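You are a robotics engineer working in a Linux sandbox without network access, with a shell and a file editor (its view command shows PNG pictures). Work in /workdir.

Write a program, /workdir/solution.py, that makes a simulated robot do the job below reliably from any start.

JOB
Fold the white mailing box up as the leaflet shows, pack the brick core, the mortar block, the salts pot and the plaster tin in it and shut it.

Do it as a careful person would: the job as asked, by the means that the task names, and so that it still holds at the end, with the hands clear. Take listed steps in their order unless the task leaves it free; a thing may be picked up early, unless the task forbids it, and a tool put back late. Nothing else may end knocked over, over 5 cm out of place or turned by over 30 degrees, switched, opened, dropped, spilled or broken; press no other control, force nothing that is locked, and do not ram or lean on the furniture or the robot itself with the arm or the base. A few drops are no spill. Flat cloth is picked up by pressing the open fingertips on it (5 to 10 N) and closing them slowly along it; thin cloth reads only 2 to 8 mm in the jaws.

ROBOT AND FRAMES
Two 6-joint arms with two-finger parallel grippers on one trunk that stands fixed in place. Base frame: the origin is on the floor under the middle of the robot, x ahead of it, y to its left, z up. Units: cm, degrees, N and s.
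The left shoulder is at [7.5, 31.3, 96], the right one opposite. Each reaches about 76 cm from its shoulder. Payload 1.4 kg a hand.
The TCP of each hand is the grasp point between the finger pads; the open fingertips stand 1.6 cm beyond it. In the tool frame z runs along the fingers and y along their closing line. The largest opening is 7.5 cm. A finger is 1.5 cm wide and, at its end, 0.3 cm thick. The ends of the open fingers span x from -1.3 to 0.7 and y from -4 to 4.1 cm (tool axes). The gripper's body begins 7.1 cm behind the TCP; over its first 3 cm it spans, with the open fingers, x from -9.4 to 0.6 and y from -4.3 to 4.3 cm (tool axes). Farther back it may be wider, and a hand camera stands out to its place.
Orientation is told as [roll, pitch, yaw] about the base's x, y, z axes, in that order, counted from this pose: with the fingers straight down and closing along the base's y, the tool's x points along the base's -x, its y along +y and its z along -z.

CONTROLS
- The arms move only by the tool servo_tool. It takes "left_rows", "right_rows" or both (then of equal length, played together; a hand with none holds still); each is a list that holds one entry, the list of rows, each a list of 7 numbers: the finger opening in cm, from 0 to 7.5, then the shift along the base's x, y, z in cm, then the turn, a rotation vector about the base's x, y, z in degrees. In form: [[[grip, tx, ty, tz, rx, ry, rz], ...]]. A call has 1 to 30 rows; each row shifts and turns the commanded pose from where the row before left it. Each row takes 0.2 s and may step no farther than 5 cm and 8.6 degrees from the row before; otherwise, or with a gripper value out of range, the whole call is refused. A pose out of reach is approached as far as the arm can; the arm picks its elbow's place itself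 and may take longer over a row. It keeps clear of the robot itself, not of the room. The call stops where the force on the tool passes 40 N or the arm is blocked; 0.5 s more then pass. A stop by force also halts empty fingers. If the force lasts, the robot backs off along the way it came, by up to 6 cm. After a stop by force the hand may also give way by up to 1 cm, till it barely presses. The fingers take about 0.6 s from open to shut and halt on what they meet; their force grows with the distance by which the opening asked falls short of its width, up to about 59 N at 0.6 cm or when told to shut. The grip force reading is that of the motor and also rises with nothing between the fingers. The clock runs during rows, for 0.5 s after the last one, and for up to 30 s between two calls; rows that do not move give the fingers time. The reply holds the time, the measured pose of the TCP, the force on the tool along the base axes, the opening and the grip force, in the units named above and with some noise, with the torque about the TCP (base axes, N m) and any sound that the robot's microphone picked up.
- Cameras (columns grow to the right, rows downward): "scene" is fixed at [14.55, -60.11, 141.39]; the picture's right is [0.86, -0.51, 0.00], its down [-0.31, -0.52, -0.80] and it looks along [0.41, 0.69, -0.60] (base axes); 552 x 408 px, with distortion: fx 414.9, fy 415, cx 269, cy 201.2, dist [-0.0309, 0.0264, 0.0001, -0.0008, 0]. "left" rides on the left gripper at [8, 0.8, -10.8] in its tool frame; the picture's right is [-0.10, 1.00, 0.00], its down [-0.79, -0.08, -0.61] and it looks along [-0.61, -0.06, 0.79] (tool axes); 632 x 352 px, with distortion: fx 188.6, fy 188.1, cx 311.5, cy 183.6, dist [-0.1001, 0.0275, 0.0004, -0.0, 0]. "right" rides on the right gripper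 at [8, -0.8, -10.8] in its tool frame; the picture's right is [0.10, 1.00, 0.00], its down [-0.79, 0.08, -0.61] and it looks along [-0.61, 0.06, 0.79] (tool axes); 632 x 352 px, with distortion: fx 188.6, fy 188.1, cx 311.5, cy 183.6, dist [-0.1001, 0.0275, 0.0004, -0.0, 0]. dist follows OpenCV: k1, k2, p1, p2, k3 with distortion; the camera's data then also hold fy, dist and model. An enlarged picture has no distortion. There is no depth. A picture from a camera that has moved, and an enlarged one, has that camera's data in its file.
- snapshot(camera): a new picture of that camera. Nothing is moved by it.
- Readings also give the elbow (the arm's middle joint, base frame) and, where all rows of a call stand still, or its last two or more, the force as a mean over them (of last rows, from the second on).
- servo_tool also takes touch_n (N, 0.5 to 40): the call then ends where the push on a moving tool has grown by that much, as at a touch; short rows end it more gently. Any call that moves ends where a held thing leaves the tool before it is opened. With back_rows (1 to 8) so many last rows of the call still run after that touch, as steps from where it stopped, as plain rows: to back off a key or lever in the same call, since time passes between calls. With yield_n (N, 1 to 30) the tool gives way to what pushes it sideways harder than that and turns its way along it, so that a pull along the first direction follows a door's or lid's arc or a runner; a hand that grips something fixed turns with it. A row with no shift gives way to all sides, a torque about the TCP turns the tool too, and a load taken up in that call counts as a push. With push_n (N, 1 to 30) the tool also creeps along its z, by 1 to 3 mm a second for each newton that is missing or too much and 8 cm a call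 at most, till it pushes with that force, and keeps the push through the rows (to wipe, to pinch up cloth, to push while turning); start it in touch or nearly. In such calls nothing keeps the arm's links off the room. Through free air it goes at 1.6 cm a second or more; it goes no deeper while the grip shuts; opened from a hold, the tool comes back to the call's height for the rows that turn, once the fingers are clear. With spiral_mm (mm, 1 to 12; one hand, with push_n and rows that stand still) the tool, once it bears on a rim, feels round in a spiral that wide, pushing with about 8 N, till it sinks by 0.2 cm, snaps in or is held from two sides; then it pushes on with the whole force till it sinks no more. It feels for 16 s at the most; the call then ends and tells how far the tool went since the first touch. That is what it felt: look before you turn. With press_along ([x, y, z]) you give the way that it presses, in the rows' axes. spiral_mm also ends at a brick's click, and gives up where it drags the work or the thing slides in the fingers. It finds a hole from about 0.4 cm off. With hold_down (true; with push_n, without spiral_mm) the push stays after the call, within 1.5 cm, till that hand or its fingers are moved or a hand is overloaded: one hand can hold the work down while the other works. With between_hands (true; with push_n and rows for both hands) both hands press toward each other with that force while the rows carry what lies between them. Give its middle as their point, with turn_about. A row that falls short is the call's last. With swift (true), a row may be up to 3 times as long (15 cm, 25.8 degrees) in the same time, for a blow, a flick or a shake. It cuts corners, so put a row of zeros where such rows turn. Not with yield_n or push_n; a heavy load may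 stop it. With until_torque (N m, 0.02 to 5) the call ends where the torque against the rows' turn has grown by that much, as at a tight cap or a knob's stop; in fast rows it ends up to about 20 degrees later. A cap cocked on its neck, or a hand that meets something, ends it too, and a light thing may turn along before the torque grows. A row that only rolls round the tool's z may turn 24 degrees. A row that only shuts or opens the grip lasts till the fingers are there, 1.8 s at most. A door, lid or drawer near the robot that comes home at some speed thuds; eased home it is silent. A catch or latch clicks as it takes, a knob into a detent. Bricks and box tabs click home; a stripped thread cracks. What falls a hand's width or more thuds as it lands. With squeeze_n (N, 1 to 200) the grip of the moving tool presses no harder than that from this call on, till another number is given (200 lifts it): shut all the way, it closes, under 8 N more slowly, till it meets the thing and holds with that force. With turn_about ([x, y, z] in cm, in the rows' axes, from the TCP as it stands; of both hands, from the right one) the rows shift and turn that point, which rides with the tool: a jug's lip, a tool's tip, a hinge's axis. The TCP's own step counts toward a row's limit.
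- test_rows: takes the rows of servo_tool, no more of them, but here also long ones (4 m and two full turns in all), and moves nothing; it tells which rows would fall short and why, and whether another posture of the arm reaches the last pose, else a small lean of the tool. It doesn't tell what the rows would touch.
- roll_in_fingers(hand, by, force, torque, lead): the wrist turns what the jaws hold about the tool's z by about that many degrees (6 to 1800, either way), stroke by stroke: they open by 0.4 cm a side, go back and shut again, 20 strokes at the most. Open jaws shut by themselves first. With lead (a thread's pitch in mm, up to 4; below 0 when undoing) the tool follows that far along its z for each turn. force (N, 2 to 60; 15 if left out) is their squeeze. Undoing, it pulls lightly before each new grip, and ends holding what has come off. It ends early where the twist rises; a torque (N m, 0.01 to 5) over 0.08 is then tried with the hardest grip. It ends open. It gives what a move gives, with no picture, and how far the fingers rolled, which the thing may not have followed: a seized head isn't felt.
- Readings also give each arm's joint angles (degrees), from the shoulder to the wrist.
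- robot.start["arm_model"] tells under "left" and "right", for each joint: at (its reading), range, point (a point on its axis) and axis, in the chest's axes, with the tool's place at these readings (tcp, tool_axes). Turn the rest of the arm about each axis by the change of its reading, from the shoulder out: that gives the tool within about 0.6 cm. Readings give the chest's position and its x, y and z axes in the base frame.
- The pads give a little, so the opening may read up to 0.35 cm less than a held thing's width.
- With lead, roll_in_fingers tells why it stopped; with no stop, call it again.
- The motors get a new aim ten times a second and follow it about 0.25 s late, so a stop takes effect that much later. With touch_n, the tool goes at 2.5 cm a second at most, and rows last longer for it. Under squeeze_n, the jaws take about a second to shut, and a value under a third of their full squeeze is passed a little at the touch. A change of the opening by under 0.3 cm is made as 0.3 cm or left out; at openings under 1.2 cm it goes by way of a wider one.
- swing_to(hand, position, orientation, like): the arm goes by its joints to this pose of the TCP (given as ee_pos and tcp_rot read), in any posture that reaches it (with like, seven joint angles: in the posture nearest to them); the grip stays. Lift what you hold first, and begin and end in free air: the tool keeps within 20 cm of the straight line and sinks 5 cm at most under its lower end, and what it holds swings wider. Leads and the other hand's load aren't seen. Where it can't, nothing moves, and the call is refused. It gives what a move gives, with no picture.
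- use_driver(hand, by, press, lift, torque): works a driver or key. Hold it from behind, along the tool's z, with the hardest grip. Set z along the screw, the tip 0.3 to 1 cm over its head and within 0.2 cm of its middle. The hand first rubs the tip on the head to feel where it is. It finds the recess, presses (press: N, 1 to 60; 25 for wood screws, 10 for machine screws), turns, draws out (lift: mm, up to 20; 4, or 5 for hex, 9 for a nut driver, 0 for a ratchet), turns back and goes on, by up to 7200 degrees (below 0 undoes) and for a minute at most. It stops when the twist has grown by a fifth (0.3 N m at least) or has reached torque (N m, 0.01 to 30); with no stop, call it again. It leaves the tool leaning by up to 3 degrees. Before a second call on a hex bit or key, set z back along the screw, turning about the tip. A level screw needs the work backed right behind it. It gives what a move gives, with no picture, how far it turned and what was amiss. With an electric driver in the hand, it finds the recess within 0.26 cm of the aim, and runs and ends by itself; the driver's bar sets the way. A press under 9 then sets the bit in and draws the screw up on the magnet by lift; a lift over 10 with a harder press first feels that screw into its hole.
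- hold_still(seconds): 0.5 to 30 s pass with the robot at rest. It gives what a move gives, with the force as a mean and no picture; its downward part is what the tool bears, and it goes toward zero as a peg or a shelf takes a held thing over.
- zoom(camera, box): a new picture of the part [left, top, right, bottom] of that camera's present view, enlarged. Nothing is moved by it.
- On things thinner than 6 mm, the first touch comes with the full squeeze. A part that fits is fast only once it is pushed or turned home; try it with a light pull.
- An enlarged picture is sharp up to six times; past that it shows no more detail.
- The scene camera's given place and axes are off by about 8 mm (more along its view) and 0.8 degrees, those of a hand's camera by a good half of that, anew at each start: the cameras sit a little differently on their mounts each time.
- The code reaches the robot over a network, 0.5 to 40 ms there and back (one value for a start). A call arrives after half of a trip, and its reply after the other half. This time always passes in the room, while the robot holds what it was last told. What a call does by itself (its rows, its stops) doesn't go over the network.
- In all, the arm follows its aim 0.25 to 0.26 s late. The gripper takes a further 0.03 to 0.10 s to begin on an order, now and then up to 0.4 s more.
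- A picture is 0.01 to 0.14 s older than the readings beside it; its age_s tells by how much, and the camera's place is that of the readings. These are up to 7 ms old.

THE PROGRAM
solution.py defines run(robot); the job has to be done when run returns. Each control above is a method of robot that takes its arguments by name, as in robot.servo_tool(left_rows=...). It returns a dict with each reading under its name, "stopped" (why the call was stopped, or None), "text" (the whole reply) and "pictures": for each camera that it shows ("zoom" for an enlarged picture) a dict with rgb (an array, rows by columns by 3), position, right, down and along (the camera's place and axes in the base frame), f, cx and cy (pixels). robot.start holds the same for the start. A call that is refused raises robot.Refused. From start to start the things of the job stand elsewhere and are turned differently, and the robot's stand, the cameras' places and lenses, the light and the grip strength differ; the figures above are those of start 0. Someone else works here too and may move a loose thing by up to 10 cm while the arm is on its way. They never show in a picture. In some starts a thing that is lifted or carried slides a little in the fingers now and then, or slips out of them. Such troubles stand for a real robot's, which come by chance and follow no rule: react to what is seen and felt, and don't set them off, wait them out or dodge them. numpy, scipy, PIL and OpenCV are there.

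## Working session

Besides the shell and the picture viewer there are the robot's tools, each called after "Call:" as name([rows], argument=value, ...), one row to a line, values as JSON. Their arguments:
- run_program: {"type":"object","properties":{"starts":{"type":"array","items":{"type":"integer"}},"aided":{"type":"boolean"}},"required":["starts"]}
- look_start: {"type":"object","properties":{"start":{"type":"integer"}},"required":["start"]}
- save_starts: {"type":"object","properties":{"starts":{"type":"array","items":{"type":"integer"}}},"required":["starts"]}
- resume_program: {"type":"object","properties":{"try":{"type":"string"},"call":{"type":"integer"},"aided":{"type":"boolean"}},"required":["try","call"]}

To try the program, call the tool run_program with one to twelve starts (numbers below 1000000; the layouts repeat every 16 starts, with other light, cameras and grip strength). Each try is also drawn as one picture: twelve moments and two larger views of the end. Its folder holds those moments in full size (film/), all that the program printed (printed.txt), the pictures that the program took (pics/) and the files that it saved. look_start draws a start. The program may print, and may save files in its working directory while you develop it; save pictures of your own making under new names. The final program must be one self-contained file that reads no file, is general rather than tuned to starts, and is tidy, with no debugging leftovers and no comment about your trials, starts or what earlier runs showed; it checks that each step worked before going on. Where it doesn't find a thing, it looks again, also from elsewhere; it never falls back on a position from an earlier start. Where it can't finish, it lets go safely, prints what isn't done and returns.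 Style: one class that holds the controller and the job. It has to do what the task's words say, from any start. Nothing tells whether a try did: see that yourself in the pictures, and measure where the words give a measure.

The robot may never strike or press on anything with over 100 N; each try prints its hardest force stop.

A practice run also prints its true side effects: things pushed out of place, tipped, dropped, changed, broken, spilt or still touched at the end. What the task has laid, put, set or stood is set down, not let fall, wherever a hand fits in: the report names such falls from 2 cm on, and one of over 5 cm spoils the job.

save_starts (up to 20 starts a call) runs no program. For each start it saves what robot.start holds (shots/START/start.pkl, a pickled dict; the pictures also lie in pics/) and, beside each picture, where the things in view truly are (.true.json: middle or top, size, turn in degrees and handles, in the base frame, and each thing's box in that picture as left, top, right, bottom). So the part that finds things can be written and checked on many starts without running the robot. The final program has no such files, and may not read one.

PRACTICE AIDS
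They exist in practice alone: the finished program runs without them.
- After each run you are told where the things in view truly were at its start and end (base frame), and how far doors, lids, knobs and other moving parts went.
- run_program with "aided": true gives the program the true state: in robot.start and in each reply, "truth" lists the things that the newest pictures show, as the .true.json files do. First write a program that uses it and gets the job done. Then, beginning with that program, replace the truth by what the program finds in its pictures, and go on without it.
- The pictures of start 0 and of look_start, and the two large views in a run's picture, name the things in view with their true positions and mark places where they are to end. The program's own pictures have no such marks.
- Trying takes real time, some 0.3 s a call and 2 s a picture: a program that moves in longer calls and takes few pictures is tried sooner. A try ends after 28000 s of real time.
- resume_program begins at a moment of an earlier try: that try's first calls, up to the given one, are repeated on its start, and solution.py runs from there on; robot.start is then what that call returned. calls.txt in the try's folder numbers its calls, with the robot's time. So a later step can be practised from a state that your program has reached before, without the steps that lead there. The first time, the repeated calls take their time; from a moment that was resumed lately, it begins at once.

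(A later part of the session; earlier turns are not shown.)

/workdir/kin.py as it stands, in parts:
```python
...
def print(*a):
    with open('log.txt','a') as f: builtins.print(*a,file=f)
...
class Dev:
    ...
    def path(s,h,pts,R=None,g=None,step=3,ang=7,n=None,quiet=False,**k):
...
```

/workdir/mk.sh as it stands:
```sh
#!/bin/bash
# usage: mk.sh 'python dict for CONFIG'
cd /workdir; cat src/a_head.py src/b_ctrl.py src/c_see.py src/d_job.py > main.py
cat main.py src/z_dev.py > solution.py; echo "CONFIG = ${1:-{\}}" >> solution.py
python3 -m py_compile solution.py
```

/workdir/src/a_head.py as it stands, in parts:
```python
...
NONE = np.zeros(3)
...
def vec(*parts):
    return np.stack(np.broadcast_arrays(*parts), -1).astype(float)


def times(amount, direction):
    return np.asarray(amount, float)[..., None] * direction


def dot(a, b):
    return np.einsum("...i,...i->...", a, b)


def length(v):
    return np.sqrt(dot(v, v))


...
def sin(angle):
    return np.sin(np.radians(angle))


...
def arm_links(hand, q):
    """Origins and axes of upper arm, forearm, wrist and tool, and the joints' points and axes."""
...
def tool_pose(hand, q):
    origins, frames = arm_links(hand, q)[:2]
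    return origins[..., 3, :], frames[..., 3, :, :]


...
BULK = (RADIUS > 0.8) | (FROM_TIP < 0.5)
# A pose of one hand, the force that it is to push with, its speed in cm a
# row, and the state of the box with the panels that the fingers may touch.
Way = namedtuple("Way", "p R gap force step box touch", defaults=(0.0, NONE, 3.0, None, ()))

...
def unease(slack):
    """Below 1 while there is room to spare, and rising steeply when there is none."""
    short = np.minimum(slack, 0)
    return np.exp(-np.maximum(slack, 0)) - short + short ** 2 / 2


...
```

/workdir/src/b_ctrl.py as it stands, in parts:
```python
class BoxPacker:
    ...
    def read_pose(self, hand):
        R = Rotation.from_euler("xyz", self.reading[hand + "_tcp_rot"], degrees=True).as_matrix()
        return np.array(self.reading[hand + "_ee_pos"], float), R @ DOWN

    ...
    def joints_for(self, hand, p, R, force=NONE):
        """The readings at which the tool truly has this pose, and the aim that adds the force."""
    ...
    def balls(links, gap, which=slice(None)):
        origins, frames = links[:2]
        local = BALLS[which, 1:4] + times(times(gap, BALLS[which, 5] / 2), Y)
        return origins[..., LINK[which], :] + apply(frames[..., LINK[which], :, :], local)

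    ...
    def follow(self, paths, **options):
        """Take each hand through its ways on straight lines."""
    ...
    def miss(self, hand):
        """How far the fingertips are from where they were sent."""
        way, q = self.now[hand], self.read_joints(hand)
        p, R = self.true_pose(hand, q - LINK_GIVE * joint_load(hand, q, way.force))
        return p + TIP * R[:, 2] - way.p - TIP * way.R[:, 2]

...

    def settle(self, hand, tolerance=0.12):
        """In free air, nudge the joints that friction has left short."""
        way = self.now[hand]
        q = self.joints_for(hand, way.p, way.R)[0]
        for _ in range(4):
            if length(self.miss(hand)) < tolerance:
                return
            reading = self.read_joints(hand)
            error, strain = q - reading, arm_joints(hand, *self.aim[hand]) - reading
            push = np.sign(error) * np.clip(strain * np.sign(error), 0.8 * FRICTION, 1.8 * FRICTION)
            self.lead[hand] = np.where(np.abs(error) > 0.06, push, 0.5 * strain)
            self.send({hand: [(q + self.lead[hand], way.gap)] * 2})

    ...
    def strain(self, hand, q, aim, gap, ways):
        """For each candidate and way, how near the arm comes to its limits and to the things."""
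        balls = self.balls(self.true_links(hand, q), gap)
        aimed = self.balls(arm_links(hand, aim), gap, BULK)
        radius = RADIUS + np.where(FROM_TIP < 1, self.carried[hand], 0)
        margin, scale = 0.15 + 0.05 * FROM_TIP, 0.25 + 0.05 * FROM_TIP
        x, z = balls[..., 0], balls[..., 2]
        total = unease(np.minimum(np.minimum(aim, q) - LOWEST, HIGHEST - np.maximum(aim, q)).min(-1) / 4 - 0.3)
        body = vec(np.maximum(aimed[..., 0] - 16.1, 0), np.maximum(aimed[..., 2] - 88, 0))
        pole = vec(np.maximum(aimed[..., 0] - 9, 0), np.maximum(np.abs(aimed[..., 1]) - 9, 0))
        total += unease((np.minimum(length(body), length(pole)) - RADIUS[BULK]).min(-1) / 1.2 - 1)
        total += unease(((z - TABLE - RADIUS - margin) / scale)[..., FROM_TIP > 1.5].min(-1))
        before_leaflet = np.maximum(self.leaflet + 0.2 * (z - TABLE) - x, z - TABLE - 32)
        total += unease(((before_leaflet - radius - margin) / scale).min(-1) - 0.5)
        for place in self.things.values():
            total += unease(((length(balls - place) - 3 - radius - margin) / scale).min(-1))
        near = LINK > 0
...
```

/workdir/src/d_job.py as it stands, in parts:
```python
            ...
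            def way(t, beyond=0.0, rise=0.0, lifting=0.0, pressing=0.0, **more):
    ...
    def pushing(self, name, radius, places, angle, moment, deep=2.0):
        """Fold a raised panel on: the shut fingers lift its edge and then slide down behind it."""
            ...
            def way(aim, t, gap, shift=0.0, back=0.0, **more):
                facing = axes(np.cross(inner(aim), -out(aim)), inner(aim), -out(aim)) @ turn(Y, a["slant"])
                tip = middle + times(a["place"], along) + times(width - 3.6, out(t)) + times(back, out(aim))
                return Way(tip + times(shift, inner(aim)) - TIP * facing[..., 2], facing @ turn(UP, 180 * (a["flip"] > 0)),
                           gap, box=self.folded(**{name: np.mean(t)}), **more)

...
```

```bash
cd /workdir; cat src/d_job.py
```

```text
    def look(self, cameras=("scene",) + HANDS):
        self.state, self.spread, tally = self.fit([self.photograph(camera) for camera in cameras])
        return tally

    # ------------------------------------------------------------ families of hand paths

    def on_card(self, name, u, v, box=None):
        R, origin = box_frames(self.box if box is None else box)
        return origin[NAMES.index(name)] + apply(R[NAMES.index(name)], vec(u, v, HALF))

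    def hinge(self, name, box=None):
        """A crease's middle, its direction, and the panel's outward and inner directions at any angle."""
        box = (self.box if box is None else box).copy()
        box[CREASE[name]] = 0
        R, origin = (part[NAMES.index(name)] for part in box_frames(box))
        out, up = R @ (*PANELS[name].outward, 0), R[:, 2]
        return (origin + R @ (*PANELS[name].hinge, 0), np.cross(up, out),
                lambda a: times(cos(a), out) + times(sin(a), up),
                lambda a: times(cos(a), up) - times(sin(a), out))

    def pressing(self, name, us, vs, force, gap=0.0):
        """Press a panel down on the table."""
        def build(a):
            R = turn(UP, a["heading"]) @ DOWN @ turn(Y, a["lean"]) @ turn(X, a["tip"])
            p = self.on_card(name, a["u"], a["v"]) - TIP * R[..., 2]
            p = p + times(0.65 * np.abs(R[..., 2, 0]) + 0.3 * np.abs(R[..., 2, 1]), UP)
            back = unit(2 * UP - R[..., 2])
            ways = [Way(p + 7.5 * back, R, gap), Way(p + 0.8 * back, R, gap, step=2, touch=(name,)),
                    Way(p, R, gap, -force * UP, step=0.6, touch=(name,))]
            return ways, (a["lean"] / 70) ** 2 + (a["tip"] / 50) ** 2

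        return build, dict(u=us, v=vs, heading=(-180, 180), lean=(-45, 28), tip=(0, 0) if gap else (-30, 30))

    def prying(self, name, spans, places, angle, press, lift, follow=0.6, undercut=6):
        """Lift a panel off the table by the friction of one fingertip against its edge.

        The spans lead from the crease to that edge; the creases between them give a little.
        """
        def build(a):
            middle, along, out, inner = self.hinge(name)

            def way(t, beyond=0.0, rise=0.0, lifting=0.0, pressing=0.0, **more):
                slopes = t + min(0.6 * t, 12) * np.arange(len(spans))
                last = slopes[-1]
                aim = 90 - undercut + follow * last
                facing = axes(np.cross(inner(aim), -out(aim)), inner(aim), -out(aim)) @ turn(Y, a["slant"])
                p = middle + times(a["place"], along) + spans @ out(slopes) + beyond * out(last)
                p = p + times(0.65 * np.abs(sin(a["slant"])) - HALF + 0.03 + rise, inner(last))
                chord = atan(spans @ sin(slopes), spans @ cos(slopes))
                return Way(p - apply(facing, (0, -2, TIP)), facing @ turn(UP, 180 * (a["flip"] > 0)), 4,
                           lifting * inner(chord) - pressing * out(chord), **more)

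            ways = [way(0, 0.6, 5), way(0, 0.6, 0.7, step=2), way(0, 0.6, 0, -5, step=0.3),
                    way(0, 0.6, 0, -5, 0.7 * press), way(0, 0, 0, -3, press, step=0.25)]
            ways += [way(t, 0, 0, min(t / 15, 1) * lift, np.interp(t, (20, 45), (1, 0.8)) * press, step=0.8,
                         box=self.folded(**{name: t}), touch=NAMES) for t in np.linspace(0, angle, 7)[1:]]
            ways += [ways[-1]._replace(p=ways[-1].p + 1.0 * out(angle), force=NONE)]
            ways += [ways[-1]._replace(p=ways[-1].p + 2 * out(angle) + 3 * UP, step=2)]
            return ways, (a["slant"] / 60) ** 2 + ((a["place"] - np.mean(places)) / 12) ** 2

        return build, dict(place=places, slant=(-35, 35), flip=(-1, 1))

    def pushing(self, name, radius, places, angle, moment, deep=2.0):
        """Fold a raised panel on: the shut fingers lift its edge and then slide down behind it."""
        def build(a):
            middle, along, out, inner = self.hinge(name)
            first = self.box[CREASE[name]]
            twist = turn(Y, a["slant"]) @ turn(UP, a["spin"])
            flat, narrow = np.abs(cos(a["spin"])), np.abs(sin(a["spin"]))
            ways = []
            plain = min(angle, 135)
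            for t in [*np.linspace(first, plain, 3 + int((plain - first) / 10)), *np.arange(angle, plain, -4)[::-1]]:
                aim = 90 - a["lean"] + a["follow"] * (t - first) / (angle - first)
                R = axes(np.cross(inner(aim), -out(aim)), inner(aim), -out(aim)) @ twist
                steep = aim + 10 * flat - t
                lowest = 0.65 * np.abs(R[..., 2, 0]) + 0.3 * np.abs(R[..., 2, 1])
                depth = np.interp(steep, (-15, 20), (deep, np.clip(radius * sin(min(first, 60)) - 0.5, 0.6, deep)))
                depth = np.minimum(depth, radius * sin(min(t, 60)) - 0.1 - lowest)
                touching = np.maximum(aim, t)
                proud = 0.65 * np.abs(dot(R[..., 0], inner(touching))) + 0.3 * np.abs(dot(R[..., 1], inner(touching)))
                tip = middle + times(a["place"], along) + radius * out(t) - times(depth, out(touching))
                tip = tip - times(HALF + proud + 0.12 * depth * flat * (steep > 5), inner(touching))
                bite = np.tan(np.radians(np.clip(steep - 25, 0, 60)))
                lever = radius - depth * (steep < 0)
                force = times(moment * np.interp(t, (45, 90, 135, 150), (1, 0.72, 0.72, 2.4)) / lever,
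                              inner(t) - times(bite + np.interp(t, (110, 135, 152), (0, 0.55, 0.35)), out(t)))
                riding = {n: -3 * max(t - 136, 0) for n in NAMES if "ear" in n and PANELS[n].parent == name and t > 135}
                ways.append(Way(tip - TIP * R[..., 2], R, 0, force, step=0.7, box=self.folded(**{name: t}, **riding),
                                touch=(name,)))
            clear = ways[0]._replace(p=ways[0].p + 1.0 * out(0), force=NONE, step=2)
            ways = [clear._replace(p=clear.p + 5 * UP, touch=()), clear, ways[0]._replace(force=NONE)] + ways
            sprung = max(0.55 * angle, first)
            back = min(ways[3:], key=lambda way: abs(way.box[CREASE[name]] - sprung))
            ways.append(back._replace(p=back.p - 0.7 * inner(sprung) + 0.7 * UP, force=NONE, step=1))
            ways.append(ways[-1]._replace(p=ways[-1].p + 5 * UP, step=2.5))
            heel = dot(apply(R, (-0.7, 0, -0.7)), inner(angle))
            return ways, ((a["slant"] / 70) ** 2 + ((a["lean"] - 25) / 45) ** 2 + ((aim - 100) / 70) ** 2
                          + ((a["place"] - np.mean(places)) / 15) ** 2 + (angle > 120) * unease(-8 * (heel + 0.35)))

        return build, dict(place=places, slant=(-45, 45), spin=(-10, 190), lean=(-10, 35), follow=(-20, 50))

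    def forking(self, name, width, places, angle, skews=(0, 40)):
        """Take a panel that stands free between the fingers and bend it."""
        def build(a):
            middle, along, out, inner = self.hinge(name)
            first = self.box[CREASE[name]]

            def way(aim, t, gap, shift=0.0, back=0.0, **more):
                facing = axes(np.cross(inner(aim), -out(aim)), inner(aim), -out(aim)) @ turn(Y, a["slant"])
                tip = middle + times(a["place"], along) + times(width - 3.6, out(t)) + times(back, out(aim))
                return Way(tip + times(shift, inner(aim)) - TIP * facing[..., 2], facing @ turn(UP, 180 * (a["flip"] > 0)),
                           gap, box=self.folded(**{name: np.mean(t)}), **more)

            aim = first + a["skew"]
            reach = 3.6 * sin(a["skew"])
            wide = reach + 2.6
            ways = [way(aim, first, wide, -reach / 2, 6), way(aim, first, wide, -reach / 2, step=1.2, touch=(name,))]
            ways += [way(aim + t * (angle - aim), aim + t * (angle - aim), 0.5, step=0.8, touch=(name,))
                     for t in np.linspace(0, 1, 6)]
            ways += [way(angle, angle, 3.2, -0.6, step=0.8, touch=(name,)), way(angle, angle, 3.2, -0.6, 6, step=2, touch=(name,))]
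            return ways, (a["slant"] / 70) ** 2 + (a["skew"] / 70) ** 2 + ((a["place"] - np.mean(places)) / 15) ** 2

        return build, dict(place=places, slant=(-45, 45), flip=(-1, 1), skew=skews)

    def poking(self, name, angle):
        """Swing an ear in with the shut fingers, low down, so that its wall is hardly pushed."""
        def build(a):
            middle, along, out, inner = self.hinge(name)
            first = self.box[CREASE[name]]
            along = along * np.sign(along[2])
            finger = BALLS[FROM_TIP < 4.3, 1:4] - (0, 0, TIP)
            ways, dislike = [], (a["about x"] ** 2 + a["about y"] ** 2) / 60 ** 2
            for t in np.linspace(first, angle, 10):
                heading = a["heading"] + a["follow"] * (t - first) * np.cross(out(0), inner(0))[2]
                R = turn(vec(a["about x"], a["about y"], 0)) @ turn(UP, heading) @ DOWN
                facing = unit(inner(t) * (1, 1, 0))
                proud = dot(apply(R[..., None, :, :], finger), facing) + RADIUS[FROM_TIP < 4.3]
                dislike = dislike + np.maximum(proud.max(-1) - 1.1, 0) / 4
                proud = proud[..., finger[:, 2] > -1.2].max(-1)
                p = middle - 1.3 * along + 4.4 * out(t) - times(proud + HALF, facing)
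                ways.append(Way(p - TIP * R[..., 2], R, 0, np.interp(t, (30, 90), (1.7, 1.1)) * facing, step=0.9,
                                box=self.folded(**{name: t}), touch=(name,)))
            clear = ways[0]._replace(p=ways[0].p - (1.4 + 4 * length(along[:2])) * unit(inner(first) * (1, 1, 0)),
                                     force=NONE, step=2, touch=())
            ways = [clear._replace(p=clear.p + 5.5 * UP), clear] + ways
            back = min(ways[2:], key=lambda way: abs(way.box[CREASE[name]] - 0.6 * angle))
            ways.append(back._replace(p=back.p - 1.2 * inner(0.6 * angle), force=NONE, step=1))
            ways.append(ways[-1]._replace(p=ways[-1].p + 5.5 * UP, step=2.5))
            return ways, dislike

        return build, {"about x": (-35, 35), "about y": (-35, 35), "heading": (-180, 180), "follow": (0, 0.8)}

    def rolling(self):
        """Tip the inner wall over with one finger and squeeze it home against the other."""
        def build(a):
            middle, along, out, inner = self.hinge("front")
            first, bent = self.angle("front"), self.angle("top") + self.angle("inner")
            stages = [(first, bent, 0.5), (first / 2 + 43, bent + 2, 1)]
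            stages += [stage for stage in ((92, 8, 2), (94, 25, 3.3), (94, 45, 3.5), (93, 65, 3.5), (91, 80, 4), (86, 88, 4),
                                           (86, 100, 4.5), (87, 112, 5.5), (88, 122, 7), (89, 132, 8), (90, 145, 8), (90, 160, 6),
                                           (90, 180, 4)) if stage[1] > bent + 4]
            ways = []
            for front, t, force in stages:
                top = min(0.8 * t, 85)
                aim = 90 - np.interp(t, (0, 90, 120, 160), (1, 0.7, 0.6, 0)) * a["lean"]
                facing = axes(np.cross(inner(aim), -out(aim)), inner(aim), -out(aim)) @ turn(Y, a["slant"])
                crest = middle + times(a["place"], along) + 5.48 * out(front) + 0.63 * out(front + top)
                tip = crest + 3.8 * out(front + t) - (HALF + 0.3 * max(cos(t), 0)) * inner(front + t)
                gap = OPEN if t < 115 else 0.9 + 3.8 * sin(t) + np.interp(t, (120, 160), (1.0, 0))
                tip = tip + times(0.65 * np.abs(sin(a["slant"])) * sin(t), UP)
                ways.append(Way(tip - apply(facing, (0, gap / 2, TIP)), facing @ turn(UP, 180 * (a["flip"] > 0)), gap,
                                force * inner(min(front + t + 10 * (t > 85), 195)), step=0.6,
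                                box=self.folded(front=front, top=top, inner=t - top), touch=("front", "top", "inner")))
            clear = ways[0]._replace(p=ways[0].p + 2.5 * out(0), force=NONE, step=2)
            ways = [clear._replace(p=clear.p + 4 * UP, touch=()), clear] + ways
            ways.append(ways[-1]._replace(gap=0))
            ways.append(ways[-1]._replace(gap=3.0, force=NONE))
            ways.append(ways[-1]._replace(p=ways[-1].p + 7 * UP, step=2))
            return ways, (a["slant"] / 50) ** 2 + ((a["lean"] - 25) / 40) ** 2 + (a["place"] / 10) ** 2

        return build, dict(place=(-5, 5), slant=(-35, 35), flip=(-1, 1), lean=(10, 35))

    # ------------------------------------------------------------ carrying them out

    def park(self, hand):
        self.let_go(hand)
        self.travel(hand, Way(MOUNT[hand] * (1, 1.3, 1) + (22, 0, 4), DOWN, self.now[hand].gap))

    def let_go(self, hand):
        if self.holding[hand]:
            self.follow({hand: self.holding[hand]})
            self.holding[hand] = False

    def approach(self, hand, ways):
        """Go to the first of these ways, with the other hand clear of all of them."""
        other = OTHER[hand]
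        if not self.holding[other] and self.crowding(self.judge(hand, ways, 1)[1], self.present_balls(other)).max() > 0.5:
            self.park(other)
        self.travel(hand, ways[0])

    def team_up(self, work, hold=None):
        """Have one hand hold the box and bring the other to the start of its work."""
        if hold is None:
            hand = next(h for h in HANDS if not self.holding[h])
            cost, settings = self.choose({hand: work})
            self.note("plan", hand, cost, settings)
        else:
            for hand in HANDS:
                self.let_go(hand)
            cost, settings, hand = min((self.choose({h: work, OTHER[h]: hold}) + (h,) for h in HANDS),
                                       key=lambda option: option[0])
            self.note("plan", hand, cost, settings)
            holder = OTHER[hand]
            self.approach(holder, hold[0](settings[holder])[0])
            self.look((holder,))
            ways = hold[0](settings[holder])[0]
            self.follow({holder: ways[1:]})
            self.holding[holder] = [ways[1]._replace(step=0.2), ways[0]]
            self.doubt(0.2, 0.5)
        if cost > 4:
            raise Setback("the hands can't get there")
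        self.approach(hand, work[0](settings[hand])[0])
        self.look()
        return hand, work[0](settings[hand])[0]

    def play(self, hand, ways, *stops, dwell=0):
        """Follow the ways, which begin with a hover and a place close by the work."""
        self.follow({hand: ways[1:2]})
        self.settle(hand)
        for a, b in zip((2,) + stops, stops + (-2,)):
            self.follow({hand: ways[a:b]})
        self.dwell(dwell)
        self.follow({hand: ways[-2:]})

    def dwell(self, seconds):
        """A crease that is held for a while springs back less."""
        if seconds:
            self.reading = self.robot.hold_still(seconds=seconds)

    def bend(self, hand, ways, dwell=0):
        """Play the ways one by one, pushing harder where the fingertips fall behind."""
        self.follow({hand: ways[1:2]})
        self.settle(hand)
        self.follow({hand: ways[2:3]})
        extra = NONE
        for way in ways[3:-2]:
            for _ in range(3):
                self.follow({hand: [way._replace(force=way.force + extra)]})
                short = -self.miss(hand)
                extra = 0.85 * extra + np.clip(short, -1.5, 1.5) * (1.0, 1.0, 3.0)
                extra = extra * min(1, 1 / (length(extra / (5, 5, 14)) + 1e-9))
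                if length(short * (1, 1, 1.5)) < (0.45 if way is ways[-3] else 0.8):
                    break
            if length(short) > 2.5:
                break
        self.dwell(dwell)
        self.follow({hand: ways[-2:]})

    def check(self, **angles):
        for name, angle in angles.items():
            self.expect(name, angle, 8)
        self.doubt(0.5, 2)
        self.look()

    def note(self, *a):
        pass

    # ------------------------------------------------------------ the job

    def calibrate(self):
        """Look at the flat card with each hand from varied postures."""
        for hand in HANDS:
            seen = []

            def build(a):
                R = turn(vec(a["about x"], a["about y"], 0)) @ turn(UP, a["heading"]) @ DOWN
                p = vec(self.box[0] + a["x"], self.box[1] + a["y"] * np.sign(MOUNT[hand][1]), TABLE + a["z"])
                at, axis = self.camera_mount[hand]
                facing = dot(apply(R, axis[:, 2]), unit(self.on_card("base", 0, 4) - p - apply(R, at)))
                wrist = arm_joints(hand, p, R)[..., 3:] / (25, 25, 60)
                alike = sum(np.exp(-dot(wrist - old, wrist - old) / 2) for old in seen)
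                return [Way(p, R, 0.0)], alike + 3 * (1 - facing)

            ranges = {"x": (-12, 6), "y": (-5, 16), "z": (8, 16), "about x": (-35, 35), "about y": (-35, 35),
                      "heading": (-180, 180)}
            ways = []
            for _ in range(6):
                ways += build(self.choose({hand: (build, ranges)}, count=120)[1][hand])[0]
                seen.append(arm_joints(hand, *ways[-1][:2])[3:] / (25, 25, 60))
            for i in np.argsort([wrist[2] for wrist in seen]):
                self.approach(hand, [ways[i]])
                self.look((hand,))
            self.park(hand)

    def survey(self):
        for hand in HANDS:
            self.park(hand)
        self.find_card()
        self.calibrate()
        self.look(("scene",))

    @property
    def far(self):
        return "+" if cos(self.box[5]) > 0 else "-"

    @property
    def near(self):
        return "-" if self.far == "+" else "+"

    def angle(self, name):
        return self.box[CREASE[name]]

    def raise_side(self, tag):
        side, s = "side" + tag, int(tag + "1")
        for _ in range(4):
            if self.angle(side) < 13:
                hand, ways = self.team_up(self.prying(side, [5.47], (-4, 4), 50, 8.7, 4),
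                                          self.pressing("base", sorted((-1 * s, -5.5 * s)), (-3.5, 3.5), 26, 6))
                self.play(hand, ways, 4, 5, dwell=8)
                self.check(**{side: 22})
            elif self.angle(side) < 70:
                hand, ways = self.team_up(self.pushing(side, 5.47, (-5, 5), 151, 18))
                self.bend(hand, ways, dwell=12)
                self.check(**{side: 89, 'front ear' + tag: -22, 'back ear' + tag: -22})

    def fold_ear(self, name):
        for _ in range(3):
            if self.angle(name) < 75:
                hand, ways = self.team_up(self.poking(name, 152), self.pressing("base", (-6, 6), (-6, 6), 15, 6))
                self.bend(hand, ways, dwell=12)
                self.check(**{name: 88})

    def right_side(self, tag):
        side, s = "side" + tag, int(tag + "1")
        hand, ways = self.team_up(self.pushing(side, 5.47, (-5, 5), 95, 18), self.pressing("base", (-6, 6), (-5, 5), 15, 6))
        self.play(hand, ways)
        self.check(**{side: 88})

    def pry_front(self):
        for _ in range(3):
            if self.angle("front") < 7:
                hand, ways = self.team_up(self.prying("front", [5.48, 0.63, 5.32], (-2, 2), 33, 6, 2.5, 0.7), self.pressing("base", (-2, 2), (-2, 3), 22, 6))
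                self.play(hand, ways, 4, 5, 9, dwell=8)
                self.check(front=13, top=0, inner=0)

    def raise_front(self):
        hand, ways = self.team_up(self.pushing("front", 11.43, (-2, 2), 100, 26, 4.5), self.pressing("base", (-2, 2), (0, 4), 19, 6))
        self.bend(hand, ways, dwell=10)
        self.check(front=50)

    def roll_front(self):
        hand, ways = self.team_up(self.rolling(), self.pressing("base", (-3, 3), (2, 5), 19, 6))
        self.bend(hand, ways)
        self.check(front=90, top=90, inner=90)

    def steps(self):
        return [self.survey, lambda: self.raise_side(self.near), lambda: self.raise_side(self.far),
                lambda: self.fold_ear("front ear+"), lambda: self.fold_ear("front ear-"),
                lambda: self.fold_ear("back ear+"), lambda: self.fold_ear("back ear-"),
                lambda: self.right_side("+"), lambda: self.right_side("-"),
                self.pry_front, self.raise_front, self.roll_front]


def run(robot):
    job = BoxPacker(robot)
    for step in job.steps():
        step()
```

View /workdir/start0/pics/000_scene.png

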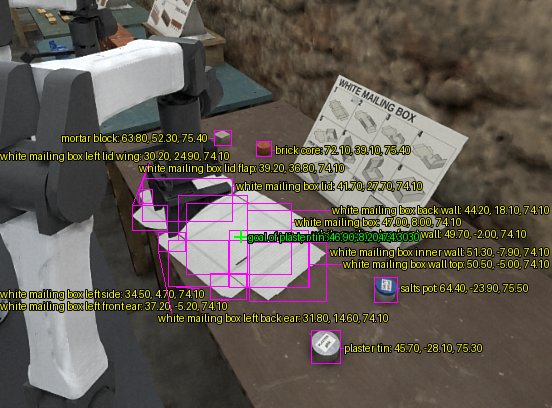

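```bash
cd /workdir; cat runs/041_start12/log.txt | cut -c1-170 | tail -50; cat recs.py; cat fake.py
```

```text
== 2 <lambda> call 72
 c73 l | be-=-36 fe-=-34 s-=93 at=44.9,-0.6,23/0
  plan left 1.2
 c77 r z-0.5 -0.6 -0.1 0.1 F -1.5 -0.5 -26.1 g 6.08 | 
 c83 l z0.3 -0.4 0.0 0.1 F -5.7 0.2 -4.4 g 4.02 | 
 c84 l z0.5 0.0 -0.1 0.3 F -8.7 0.3 -3.3 g 4.05 | 
 c85 l z3.4 0.1 -0.1 0.3 F -7.0 -0.4 -3.7 g 4.05 | s+=49
 c86 held 0.1 0.0 0.3 
 c87 l | s+=25
 c90 look 390/420 45.2 -0.1 23.7  | OFF be-=-33(-36)
  plan left 0.8
   ## stopped stopped in row 1 (left hand): the arm was blocked (hand on something outside); the commanded pose is now the measured one
        ~~~~~~~~~~~~^^^^^^^^^^^
  File "solution.py", line 413, in send
    raise Setback("the arm stopped: " + (stopped or "out of reach"))
<run_path>.Setback: the arm stopped: stopped in row 1 (left hand): the arm was blocked (hand on something outside); the commanded pose is now the measured one

== end call 116 be-=-36 fe-=-34 s-=93 s+=77 at=43.5,-0.8,27/0
import sys,pickle,numpy as np
import main as M
np.set_printoptions(precision=1,suppress=True,linewidth=200)
run,h,a,b=sys.argv[1],sys.argv[2],int(sys.argv[3]),int(sys.argv[4]); names=sys.argv[5:]
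with open(f'runs/{run}/rec.pkl','rb') as f:
    try:
        while 1:
            r=pickle.load(f)
            if a<=r['call']<=b:
                p,R,g,F,wp,wR,wg=r['hands'][h]; box=r['box']; R0=M.turn(M.UP,box[5]); t=r['truth']['white mailing box']
                print(r['call'],'tip',(p+1.6*R[:,2]-box[:3])@R0,'aim',(wp+1.6*wR[:,2]-box[:3])@R0,'z',R[:,2]@R0*10,'F',F@R0,'g',g,'q',M.arm_joints(h,p,R).round(0).astype(int),[round(box[M.CREASE[n]]) for n in names],t['centre'][:2],t['yaw'],t['tilt'])
    except EOFError: pass
# offline stand-in: kinematics only, no vision
import sys,os,pickle,numpy as np,importlib.util,time
n=int(sys.argv[1]); os.environ['START']=str(n)
sp=importlib.util.spec_from_file_location('sol','/workdir/solution.py'); S=importlib.util.module_from_spec(sp); sys.modules['sol']=S; sp.loader.exec_module(S)
import vis
class Fake:
    Refused=ValueError
    def __init__(s,n):
        s.start=vis.start(n%16); s.start['truth']=[t for t in vis.truth(n%16).values() if 'now' not in t]; s.t=0
        s.P={h:[np.array(s.start[h+'_ee_pos'],float),S.Rotation.from_euler('xyz',s.start[h+'_tcp_rot'],degrees=True).as_matrix()@S.DOWN,7.5] for h in('left','right')}
    def rep(s):
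        d=dict(s.start); d.update(text='',stopped=None,clock=round(s.t,1))
        for h,(p,R,g) in s.P.items(): d[h+'_ee_pos']=list(p); d[h+'_tcp_rot']=list(S.Rotation.from_matrix(R@S.DOWN).as_euler('xyz',degrees=True)); d[h+'_finger_gap']=g
        return d
    def servo_tool(s,**k):
        for h in s.P:
            for r in k.get(h+'_rows',[[]])[0]:
                assert np.linalg.norm(r[1:4])<=5 and np.linalg.norm(r[4:])<=8.6
                s.P[h][0]=s.P[h][0]+r[1:4]; s.P[h][1]=S.turn(r[4:])@s.P[h][1]; s.P[h][2]=r[0]
        s.t+=.5+.2*max(len(k.get(h+'_rows',[[]])[0]) for h in s.P); return s.rep()
    def hold_still(s,seconds): s.t+=seconds; return s.rep()
    def snapshot(s,**k): return s.rep()
S.Dev.photograph=lambda s,c:None
S.Dev.fit=lambda s,p:(s.state,s.spread,np.ones((2,len(S.NAMES))))
S.Dev.settle=lambda s,*a,**k:None
os.chdir('/tmp'); t=time.time(); S.run(Fake(n)); print('cpu',time.time()-t)
```

```bash
cd /workdir; python3 recs.py 041_start12 left 96 116 side+ | cut -c1-200
```

```text
96 tip [16.1  3.3  0.2] aim [15.7  3.2  0.5] z [-0.3 -5.7 -8.2] F [-0.5  0.2  0.4] g 0.0 q [-16  64  61  33 -27  51] [25] [44.9, -0.6] 23.0 0
97 tip [15.4  3.2  0.6] aim [15.7  3.2  0.5] z [-0.5 -5.6 -8.2] F [-4.1 -0.2  1.1] g 0.0 q [-16  63  61  34 -28  50] [29] [44.9, -0.6] 23.0 0
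98 tip [15.   3.2  1.3] aim [15.3  3.2  1.2] z [-0.6 -5.6 -8.2] F [-2.8 -0.6 -0.3] g 0.0 q [-17  62  61  36 -28  50] [38] [44.9, -0.6] 23.0 0
99 tip [14.6  3.2  1.8] aim [14.7  3.2  1.9] z [-0.7 -5.6 -8.2] F [-2.4 -0.5 -0.4] g 0.0 q [-17  61  62  36 -28  50] [44] [44.9, -0.6] 23.0 0
100 tip [14.1  3.2  2.4] aim [14.1  3.2  2.5] z [-0.7 -5.7 -8.2] F [-2.  -0.7 -0.5] g 0.0 q [-17  60  64  35 -28  50] [50] [44.9, -0.6] 23.0 0
101 tip [13.5  3.2  2.8] aim [13.3  3.2  2.9] z [-0.7 -5.7 -8.2] F [-2.5  0.4  1.1] g 0.0 q [-17  57  67  34 -28  49] [59] [44.9, -0.6] 23.0 0
102 tip [12.7  3.2  3.3] aim [12.5  3.2  3.3] z [-0.7 -5.7 -8.2] F [-2.3 -0.2  0.6] g 0.0 q [-18  56  69  34 -28  48] [68] [44.9, -0.6] 23.0 0
103 tip [11.7  3.2  3.6] aim [11.7  3.2  3.5] z [-0.8 -5.7 -8.2] F [-2.3 -0.4 -0. ] g 0.0 q [-19  54  71  33 -28  48] [78] [44.9, -0.6] 23.0 0
104 tip [10.9  3.2  3.8] aim [10.7  3.2  3.6] z [-0.9 -5.7 -8.2] F [-2.2 -0.8 -1.4] g 0.0 q [-19  53  74  32 -28  47] [87] [44.9, -0.6] 23.0 0
105 tip [10.   3.1  3.7] aim [10.1  3.2  3.6] z [-1.  -5.7 -8.2] F [-3.2 -0.8 -2.7] g 0.0 q [-20  52  75  32 -29  46] [97] [44.9, -0.6] 23.0 0
106 tip [9.9 3.1 3.6] aim [9.6 3.2 3.5] z [-1.  -5.7 -8.1] F [-3.5 -0.3 -3.1] g 0.0 q [-20  52  76  30 -29  46] [100] [44.9, -0.6] 23.0 0
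107 tip [9.4 3.1 3.4] aim [9.1 3.2 3.3] z [-0.9 -5.7 -8.1] F [-3.7  0.5 -3. ] g 0.0 q [-20  51  78  29 -29  45] [109] [44.9, -0.6] 23.0 0
108 tip [8.9 3.1 3.1] aim [8.6 3.2 3.1] z [-0.9 -5.7 -8.2] F [-3.3  1.1 -3. ] g 0.0 q [-21  51  80  28 -28  45] [120] [44.9, -0.6] 23.0 0
109 tip [8.7 3.1 2.9] aim [8.1 3.2 2.9] z [-0.9 -5.7 -8.2] F [-2.8  0.9 -3.5] g 0.0 q [-21  50  81  27 -28  44] [126] [44.9, -0.6] 23.0 0
110 tip [8.3 3.1 2.6] aim [7.9 3.2 2.7] z [-0.9 -5.6 -8.2] F [-3.5  1.2 -5.3] g 0.0 q [-21  50  81  26 -28  44] [135] [44.9, -0.6] 23.0 0
111 tip [8.3 3.1 2.7] aim [7.7 3.2 2.6] z [-0.9 -5.7 -8.2] F [-4.1  1.  -8.2] g 0.0 q [-21  50  82  26 -28  44] [137] [44.9, -0.6] 23.0 0
112 tip [8.3 2.9 2.6] aim [7.6 3.2 2.4] z [-0.9 -5.7 -8.1] F [ -4.6   1.1 -11.1] g 0.0 q [-21  50  82  25 -28  44] [139] [44.9, -0.6] 23.0 0
113 tip [8.3 2.9 2.6] aim [7.6 3.2 2.4] z [-0.9 -5.8 -8.1] F [ -5.1   1.7 -11.3] g 0.0 q [-21  50  82  25 -28  44] [140] [44.9, -0.6] 23.0 0
116 tip [7.5 6.1 8.4] aim [7.6 6.1 8.4] z [-1.1 -5.5 -8.3] F [0.1 0.1 0.2] g 0.0 q [-19  41  84  36 -28  46] [77] [43.5, -0.8] 27.0 0
```

```bash
cd /workdir; python3 - <<'E'
import re
a=open('src/a_head.py').read()
a=a.replace('''# row, and the state of the box with the panels that the fingers may touch.
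Way = namedtuple("Way", "p R gap force step box touch", defaults=(0.0, NONE, 3.0, None, ()))''','''# row, the state of the box with the panels that the fingers may touch, and a
# direction in which it doesn't matter where the fingertips come to lie.
Way = namedtuple("Way", "p R gap force step box touch loose", defaults=(0.0, NONE, 3.0, None, (), NONE))
MOST_LAG = 9.3  # a hand that trails its command by more counts as blocked''')
open('src/a_head.py','w').write(a)
b=open('src/b_ctrl.py').read()
b=b.replace('''        aimed = self.balls(arm_links(hand, aim), gap, BULK)
''','''        commanded = arm_links(hand, aim)
        aimed = self.balls(commanded, gap, BULK)
''')
b=b.replace('''        body = vec(np.maximum(aimed''','''        total += unease((MOST_LAG - length(commanded[0][..., 3, :] - tool_pose(hand, q)[0])) / 1.5)
        body = vec(np.maximum(aimed''')
b=b.replace('''    def settle(self''','''    def bearable(self, hand, way):
        """The way with as much of its force as the hand can give from where it is."""
        shares = np.linspace(1, 0.3, 15)
        aims = self.joints_for(hand, way.p, way.R, times(shares, way.force))[1]
        lag = length(tool_pose(hand, aims)[0] - self.read_pose(hand)[0])
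        return way._replace(force=way.force * shares[np.argmin(np.maximum(lag, MOST_LAG))])

    def settle(self''')
open('src/b_ctrl.py','w').write(b)
d=open('src/d_job.py').read()
d=d.replace('''                depth = np.interp(steep, (-15, 20), (deep, np.clip(radius * sin(min(first, 60)) - 0.5, 0.6, deep)))
''','''                depth = np.interp(steep, (-5, 25), (last_depth, np.clip(radius * sin(min(first, 60)) - 0.5, 0.6, deep)))
''')
d=d.replace("moment, deep=2.0):","moment, deep=2.0, last_depth=2.0):")
d=d.replace('''                                touch=(name,)))
            clear = ways[0]._replace(p=ways[0].p + 1.0 * out(0)''','''                                touch=(name,), loose=times(steep < -20, out(t))))
            clear = ways[0]._replace(p=ways[0].p + 1.0 * out(0)''')
d=d.replace('''                self.follow({hand: [way._replace(force=way.force + extra)]})
                short = -self.miss(hand)
''','''                self.follow({hand: [self.bearable(hand, way._replace(force=way.force + extra))]})
                short = -self.miss(hand)
                short, extra = (v - way.loose * dot(v, way.loose) for v in (short, extra))
''')
d=d.replace("self.pushing(side, 5.47, (-5, 5), 151, 18))","self.pushing(side, 5.47, (-5, 5), 151, 18, 2.0, 0.9))")
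d=d.replace('''self.pushing("front", 11.43, (-2, 2), 100, 26, 4.5)''','''self.pushing("front", 11.43, (-2, 2), 100, 26, 4.5, 4.5)''')
open('src/d_job.py','w').write(d)
E
./mk.sh "{'resume':'038_start12/state2','until':12,'cheat':True,'verbose':0}"; grep -n "Way(" src/*.py | wc -l; python3 - <<'E'
import pickle,sys,types
sys.path.insert(0,'/workdir')
import importlib.util
sp=importlib.util.spec_from_file_location('sol','/workdir/solution.py'); S=importlib.util.module_from_spec(sp); sys.modules['sol']=S; sp.loader.exec_module(S)
c,D,f=pickle.load(open('/workdir/runs/038_start12/state2.pkl','rb')); print(c,f,D['now']['left'].loose)
E
```

```text
11
72 2 [0. 0. 0.]
```

Call:
resume_program(try="038_start12", call=72, aided=true)

```text
start 12: the program ran to its end; ended at 597 s after 329 calls; force stops 0; side effects: lab box is still touched; picture: runs/042_start12/film.png
truly, at the start (base frame, cm): white mailing box middle [44.7, -0.7, 74.1], turned 23.0 degrees; brick core middle [41.2, 47.7, 75.4], turned -167.0 degrees; white mailing box inside top [44.7, -0.5, 74.3], turned 23.0 degrees; mortar block middle [61.8, 45.7, 75.4], turned 29.0 degrees; salts pot middle [58.8, -26.2, 75.5], turned 160.0 degrees; plaster tin middle [33.2, -27.1, 75.3], turned -158.0 degrees; white mailing box left side middle [32.8, -5.7, 74.1], turned to 0.0 degrees (shut 90.0, open 0.0); white mailing box left front ear middle [36.8, -15.1, 74.1], turned to -0.0 degrees (shut 90.0, open 0.0); white mailing box left back ear middle [28.9, 3.8, 74.1], turned to 0.0 degrees (shut 90.0, open 0.0); white mailing box front wall middle [48.8, -10.3, 74.1], turned to -0.0 degrees (shut 90.0, open 0.0); white mailing box wall top middle [50.0, -13.1, 74.1], turned to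 -0.0 degrees (shut 90.0, open 0.0); white mailing box left lid wing middle [25.9, 13.8, 74.1], turned to 0.0 degrees (shut 90.0, open 0.0); white mailing box lid middle [36.9, 18.1, 74.1], turned to 0.0 degrees (shut 90.0, open 0.0); white mailing box inner wall middle [51.1, -15.9, 74.1], turned to -0.0 degrees (shut 90.0, open 0.0); white mailing box lid flap middle [33.2, 26.8, 74.1], turned to 0.0 degrees (shut 90.0, open 0.0); white mailing box back wall middle [40.7, 9.0, 74.1], turned to -0.0 degrees (shut 90.0, open 0.0)
truly, at the end (base frame, cm): white mailing box middle [44.4, -0.6, 74.1], turned 21.0 degrees; brick core middle [41.2, 47.7, 75.4], turned -167.0 degrees; white mailing box inside top [44.3, -0.4, 74.3], turned 21.0 degrees; mortar block middle [61.8, 45.7, 75.4], turned 29.0 degrees; salts pot middle [58.8, -26.2, 75.5], turned 160.0 degrees; plaster tin middle [33.2, -27.1, 75.3], turned -158.0 degrees; white mailing box wall top middle [47.0, -7.5, 79.8], turned to 69.5 degrees (shut 90.0, open 0.0); white mailing box right back ear middle [48.7, 8.8, 77.0], turned to 91.7 degrees (shut 90.0, open 0.0); white mailing box back wall middle [40.7, 9.2, 74.1], turned to 0.0 degrees (shut 90.0, open 0.0); white mailing box inner wall middle [46.8, -7.1, 77.2], turned to 109.0 degrees (shut 90.0, open 0.0); white mailing box front wall middle [47.1, -7.8, 76.9], turned to 89.8 degrees (shut 90.0, open 0.0); white mailing box right side middle [54.0, 3.0, 76.9], turned to 88.3 degrees (shut 90.0, open 0.0); white mailing box left back ear middle [35.1, 3.9, 76.8], turned to 88.4 degrees (shut 90.0, open 0.0); white mailing box left side middle [34.9, -4.1, 76.9], turned to 91.3 degrees (shut 90.0, open 0.0); white mailing box lid middle [37.3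, 18.5, 74.2], turned to -0.0 degrees (shut 90.0, open 0.0); white mailing box right lid wing middle [48.2, 22.9, 74.2], turned to 0.0 degrees (shut 90.0, open 0.0)
truly, parts that move: white mailing box left side turns from 90 (shut) to 0 (open) degrees: 0 at the start, 0 to 93.7 on the way, 91.3 at the end; white mailing box left front ear turns from 90 (shut) to 0 (open) degrees: -0 at the start, -33.5 to 151.9 on the way, 89.6 at the end; white mailing box left back ear turns from 90 (shut) to 0 (open) degrees: 0 at the start, -36.2 to 153.7 on the way, 88.4 at the end; white mailing box front wall turns from 90 (shut) to 0 (open) degrees: -0 at the start, -9.6 to 90.7 on the way, 89.8 at the end; white mailing box wall top turns from 90 (shut) to 0 (open) degrees: -0 at the start, -0.5 to 97.5 on the way, 69.5 at the end; white mailing box left lid wing turns from 90 (shut) to 0 (open) degrees: 0 at the start, 0 to 0 on the way, 0 at the end; white mailing box lid turns from 90 (shut) to 0 (open) degrees: 0 at the start, 0 to 0 on the way, -0 at the end; white mailing box inner wall turns from 90 (shut) to 0 (open) degrees: -0 at the start, -0.2 to 109.6 on the way, 109 at the end
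```

```bash
cd /workdir; cat runs/042_start12/log.txt | cut -c1-170 | grep -v " z[-0-9]" | tail -70
```

```text
== 2 <lambda> call 72
 c73 l | be-=-36 fe-=-34 s-=93 at=44.9,-0.6,23/0
  plan left 2.1
 c76 look 219/223 45.1 -0.2 23.5  | OFF be-=-33(-36)
 c87 held 0.0 -0.1 0.3 
 c88 l | s+=25
  plan left 1.1
 c123 held 1.0 0.3 0.2 be+=-15 fe+=-15 s+=142 at=44.8,-0.6,23/0
 c124 rest be+=-1 fe+=-1 s+=84
 c127 look 515/600 45.1 -0.2 23.7  | OFF s+=89(84) fe+=-23(-1)
== 3 <lambda> call 127
  plan right 2.4
 c158 held 2.7 -0.6 1.0 back=2 front=-6 inner=2 fe+=11 s+=127 top=4 at=44.2,-0.6,21/2
 c159 rest back=0 front=0 fe+=3 s+=85 top=1 at=44.2,-0.6,21/0
 c162 look 497/610 44.4 -0.4 21.2  | OFF fe+=88(3)
  plan right 2.2
 c182 held 0.1 0.0 -0.2 fe+=146 s+=76
 c183 rest fe+=87
 c186 look 375/431 44.5 -0.5 21.2  | OFF s+=86(76) fe+=92(87)
== 4 <lambda> call 186
  plan right 1.4
 c210 held -0.1 -0.2 -0.1 fe-=152 s-=85
 c211 rest fe-=91
 c214 look 386/423 44.4 -0.4 21.2  | OFF s-=93(84)
== 5 <lambda> call 214
  plan left 1.7
 c236 held 0.3 -0.1 0.1 be+=154
 c237 rest be+=92
 c240 look 556/581 44.5 -0.3 21.3  | OFF be+=88(92)
== 6 <lambda> call 240
  plan left 3.3 {left:{about x:-28.4 about y:-1.1 heading:-75.7 follow:0.3} right:{u:-6.0 v:-5.9 heading:19.4 lean:2.6 tip:0.0}}
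 c264 held -0.2 0.1 -0.1 be-=152 s-=74
 c265 rest be-=88 s-=76
 c268 look 527/583 44.4 -0.4 21.3  | OFF s-=83(76)
== 7 <lambda> call 268
  plan left 1.1
 c272 look 203/220 44.4 -0.3 21.3  | OFF fe-=87(91)
 c284 l | s+=85
== 8 <lambda> call 287
  plan right 0.9
== 9 pry_front call 304
  plan right 3.8 {right:{place:-0.8 slant:-35.0 flip:-1.0} left:{u:0.9 v:2.7 heading:-111.3 lean:-33.6 tip:0.0}}
 c321 held -0.4 -0.1 -0.3 
 c322 r | front=12 inner=0 top=0
== 10 raise_front call 325
  plan right 3.3 {right:{place:-1.0 slant:-44.2 spin:58.5 lean:6.5 follow:1.6} left:{u:1.8 v:3.9 heading:-108.5 lean:-20.0 tip:0.0}}
 c355 held 0.2 -0.7 -0.3 front=90 inner=3 fe+=91 top=5 at=44.3,-0.5,21/0
 c356 rest front=51 inner=1 fe+=87 top=1
== 11 roll_front call 359
  plan right 3.0
   ## stopped in row 2 (right hand): the held thing left the tool; the commanded pose is now the measured one
   ## stopped stopped in row 2 (right hand): the held thing left the tool; the commanded pose is now the measured one
   ## stopped in row 2 (right hand): the held thing left the tool; the commanded pose is now the measured one
   ## stopped stopped in row 2 (right hand): the held thing left the tool; the commanded pose is now the measured one
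   ## stopped in row 2 (right hand): the held thing left the tool; the commanded pose is now the measured one
   ## stopped stopped in row 2 (right hand): the held thing left the tool; the commanded pose is now the measured one
 c397 held 0.3 0.1 0.4 front=90 inner=110 fe+=90 s+=88 top=70 at=44.4,-0.6,21/0
 c398 rest 
 c401 look 552/630 44.6 -0.4 20.9  | OFF top=93(70) inner=92(109)
== end call 401 front=90 inner=109 be-=88 fe-=90 s-=91 be+=92 fe+=90 s+=88 top=70 at=44.4,-0.6,21/0
```

```bash
cd /workdir; sed -n '/== 11/,$p' runs/042_start12/log.txt | cut -c1-170; python3 recs.py 042_start12 right 366 398 front top inner side+ side- | cut -d' ' -f1- | sed 's/ z \[.*\] F/ F/; s/ q \[[^]]*\]//' | cut -c1-150; grep -i -c click runs/042_start12/*.txt; tail -12 runs/042_start12/calls.txt
```

```text
== 11 roll_front call 359
  plan right 3.0
 c363 l z-0.2 0.0 0.1 0.2 F 0.7 -0.5 -19.4 g 6.02 | 
   ## stopped in row 2 (right hand): the held thing left the tool; the commanded pose is now the measured one
   ## stopped stopped in row 2 (right hand): the held thing left the tool; the commanded pose is now the measured one
   ## stopped in row 2 (right hand): the held thing left the tool; the commanded pose is now the measured one
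   ## stopped stopped in row 2 (right hand): the held thing left the tool; the commanded pose is now the measured one
   ## stopped in row 2 (right hand): the held thing left the tool; the commanded pose is now the measured one
   ## stopped stopped in row 2 (right hand): the held thing left the tool; the commanded pose is now the measured one
 c397 held 0.3 0.1 0.4 front=90 inner=110 fe+=90 s+=88 top=70 at=44.4,-0.6,21/0
 c398 rest 
 c401 look 552/630 44.6 -0.4 20.9  | OFF top=93(70) inner=92(109)
== end call 401 front=90 inner=109 be-=88 fe-=90 s-=91 be+=92 fe+=90 s+=88 top=70 at=44.4,-0.6,21/0
368 tip [ -0.7 -20.1   6.7] aim [ -0.6 -20.1   6.8] F [-0.1 -0.   0.1] g 7.37 [51, 1, 1, 85, 92] [44.3, -0.5] 21.0 0
369 tip [ -0.8 -20.    6.7] aim [ -0.6 -20.1   6.8] F [ 0.3 -0.1  0. ] g 7.37 [51, 1, 1, 85, 92] [44.3, -0.5] 21.0 0
370 tip [ -0.6 -20.2   6.8] aim [ -0.6 -20.1   6.8] F [-0.   0.1 -0.2] g 7.37 [51, 1, 1, 85, 92] [44.3, -0.5] 21.0 0
371 tip [ -0.9 -19.9   6.7] aim [ -0.6 -20.1   6.8] F [ 0.1 -0.2  0.6] g 7.37 [51, 1, 1, 85, 92] [44.3, -0.6] 21.0 0
372 tip [ -0.7 -20.2   6.9] aim [ -0.6 -20.1   6.8] F [ 0.1  0.2 -0.4] g 7.37 [51, 1, 1, 85, 92] [44.3, -0.6] 21.0 0
373 tip [ -0.6 -17.6   7.1] aim [ -0.6 -17.6   6.8] F [ 0.3  0.5 -0.4] g 7.34 [55, 1, 1, 85, 92] [44.3, -0.6] 21.0 0
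374 tip [ -0.8 -14.6   8.2] aim [ -0.6 -14.9   8.4] F [-0.3  0.3  1.4] g 7.34 [72, 2, 1, 85, 92] [44.3, -0.6] 21.0 0
375 tip [ -0.8 -10.7   8.7] aim [ -0.6 -10.8   9.1] F [-0.3  1.3  1.7] g 7.34 [90, 5, 4, 85, 92] [44.3, -0.6] 21.0 0
376 tip [-0.8 -9.8  8.6] aim [-0.6 -9.2  8.9] F [ 0.6  3.3 -0.7] g 7.32 [90, 13, 10, 85, 92] [44.3, -0.6] 21.0 0
377 tip [-0.8 -8.7  8.1] aim [-0.6 -7.9  8.1] F [ 0.7  3.7 -1.6] g 7.32 [91, 27, 13, 85, 92] [44.3, -0.5] 21.0 0
378 tip [-0.8 -7.6  7. ] aim [-0.6 -7.1  7. ] F [ 0.3  3.  -1.4] g 7.32 [91, 50, 13, 85, 92] [44.3, -0.5] 21.0 0
379 tip [-0.8 -7.3  6.2] aim [-0.6 -7.   6.1] F [ 0.7  2.5 -2.9] g 7.32 [91, 64, 13, 85, 92] [44.3, -0.5] 21.0 0
380 tip [-0.7 -7.3  6. ] aim [-0.6 -7.4  5.9] F [ 0.5  1.1 -3. ] g 7.34 [91, 66, 13, 86, 92] [44.3, -0.5] 20.0 0
381 tip [-0.7 -7.3  5.4] aim [-0.6 -7.4  5. ] F [ 1.  -0.1 -5.3] g 7.34 [90, 70, 21, 86, 92] [44.3, -0.5] 20.0 0
382 tip [-0.6 -7.6  3.9] aim [-0.6 -7.4  4.1] F [-0.  -0.6 -5.1] g 7.37 [90, 86, 33, 89, 91] [44.3, -0.5] 20.0 0
383 tip [-1.  -6.2  2.7] aim [-0.6 -6.4  3.6] F [-0.8 -1.9 -2.9] g 5.13 [88, 97, 34, 90, 91] [44.3, -0.6] 21.0 0
384 tip [-1.1 -6.2  2.6] aim [-0.6 -6.4  3.6] F [-0.3 -2.  -0.3] g 5.13 [88, 97, 33, 90, 91] [44.3, -0.6] 21.0 0
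385 tip [-0.9 -6.2  2.9] aim [-0.6 -6.4  3.6] F [ 0.8 -2.1  0.3] g 5.13 [88, 96, 30, 90, 91] [44.3, -0.6] 21.0 0
386 tip [-0.3 -6.   3.1] aim [-0.6 -6.4  3.1] F [ 0.7 -2.6 -0.8] g 4.46 [88, 97, 31, 90, 91] [44.4, -0.6] 21.0 0
387 tip [-0.1 -6.2  3.1] aim [-0.6 -6.5  2.5] F [ 0.8 -2.7 -3.6] g 3.32 [88, 97, 40, 90, 91] [44.4, -0.6] 21.0 0
388 tip [-0.  -6.3  3.1] aim [-0.6 -6.5  2.5] F [ 0.1 -2.7 -5.9] g 3.29 [88, 98, 42, 90, 91] [44.4, -0.6] 21.0 0
389 tip [-0.3 -6.4  2.3] aim [-0.6 -6.5  2.5] F [-1.1 -2.8 -5.6] g 3.29 [89, 97, 52, 90, 91] [44.4, -0.6] 21.0 0
391 tip [-0.3 -6.8  2.1] aim [-0.6 -6.7  2.1] F [-1.1 -1.9 -3.7] g 2.08 [89, 89, 75, 89, 91] [44.4, -0.5] 21.0 0
391 tip [-0.3 -6.8  2.1] aim [-0.6 -6.7  2.1] F [-1.1 -1.9 -3.7] g 2.08 [89, 89, 75, 89, 91] [44.4, -0.5] 21.0 0
394 tip [-0.3 -7.3  2. ] aim [-0.6 -7.4  1.7] F [-1.  -1.5 -2.7] g 0.84 [90, 70, 110, 88, 91] [44.4, -0.6] 21.0 0
394 tip [-0.3 -7.3  2. ] aim [-0.6 -7.4  1.7] F [-1.  -1.5 -2.7] g 0.84 [90, 70, 110, 88, 91] [44.4, -0.6] 21.0 0
394 tip [-0.3 -7.3  2. ] aim [-0.6 -7.4  1.7] F [-1.  -1.5 -2.7] g 0.84 [90, 70, 110, 88, 91] [44.4, -0.6] 21.0 0
395 tip [-0.3 -7.3  2. ] aim [-0.6 -7.4  1.7] F [-1.3 -1.5 -3.5] g 0.84 [90, 70, 110, 88, 91] [44.4, -0.6] 21.0 0
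396 tip [-0.3 -7.3  2.1] aim [-0.6 -7.4  1.7] F [-1.5 -1.5 -4.5] g 0.84 [90, 70, 110, 88, 91] [44.4, -0.6] 21.0 0
397 tip [-0.2 -7.3  2.1] aim [-0.6 -7.4  1.7] F [-1.6 -1.5 -5.7] g 0.84 [90, 70, 110, 88, 91] [44.4, -0.6] 21.0 0
398 tip [-1.1 -7.4  8.3] aim [-0.6 -7.4  8.7] F [-0.9 -0.3  2.8] g 2.97 [90, 70, 109, 88, 91] [44.4, -0.6] 21.0 0
runs/042_start12/calls.txt:0
runs/042_start12/log.txt:0
runs/042_start12/printed.txt:0
390 587.3 s servo_tool
391 588.2 s servo_tool
392 590.4 s servo_tool
393 591.7 s servo_tool
394 592.6 s servo_tool
395 593.5 s servo_tool
396 594.3 s servo_tool
397 595.0 s servo_tool
398 597.3 s servo_tool
399 597.3 s snapshot
400 597.3 s snapshot
401 597.4 s snapshot
```

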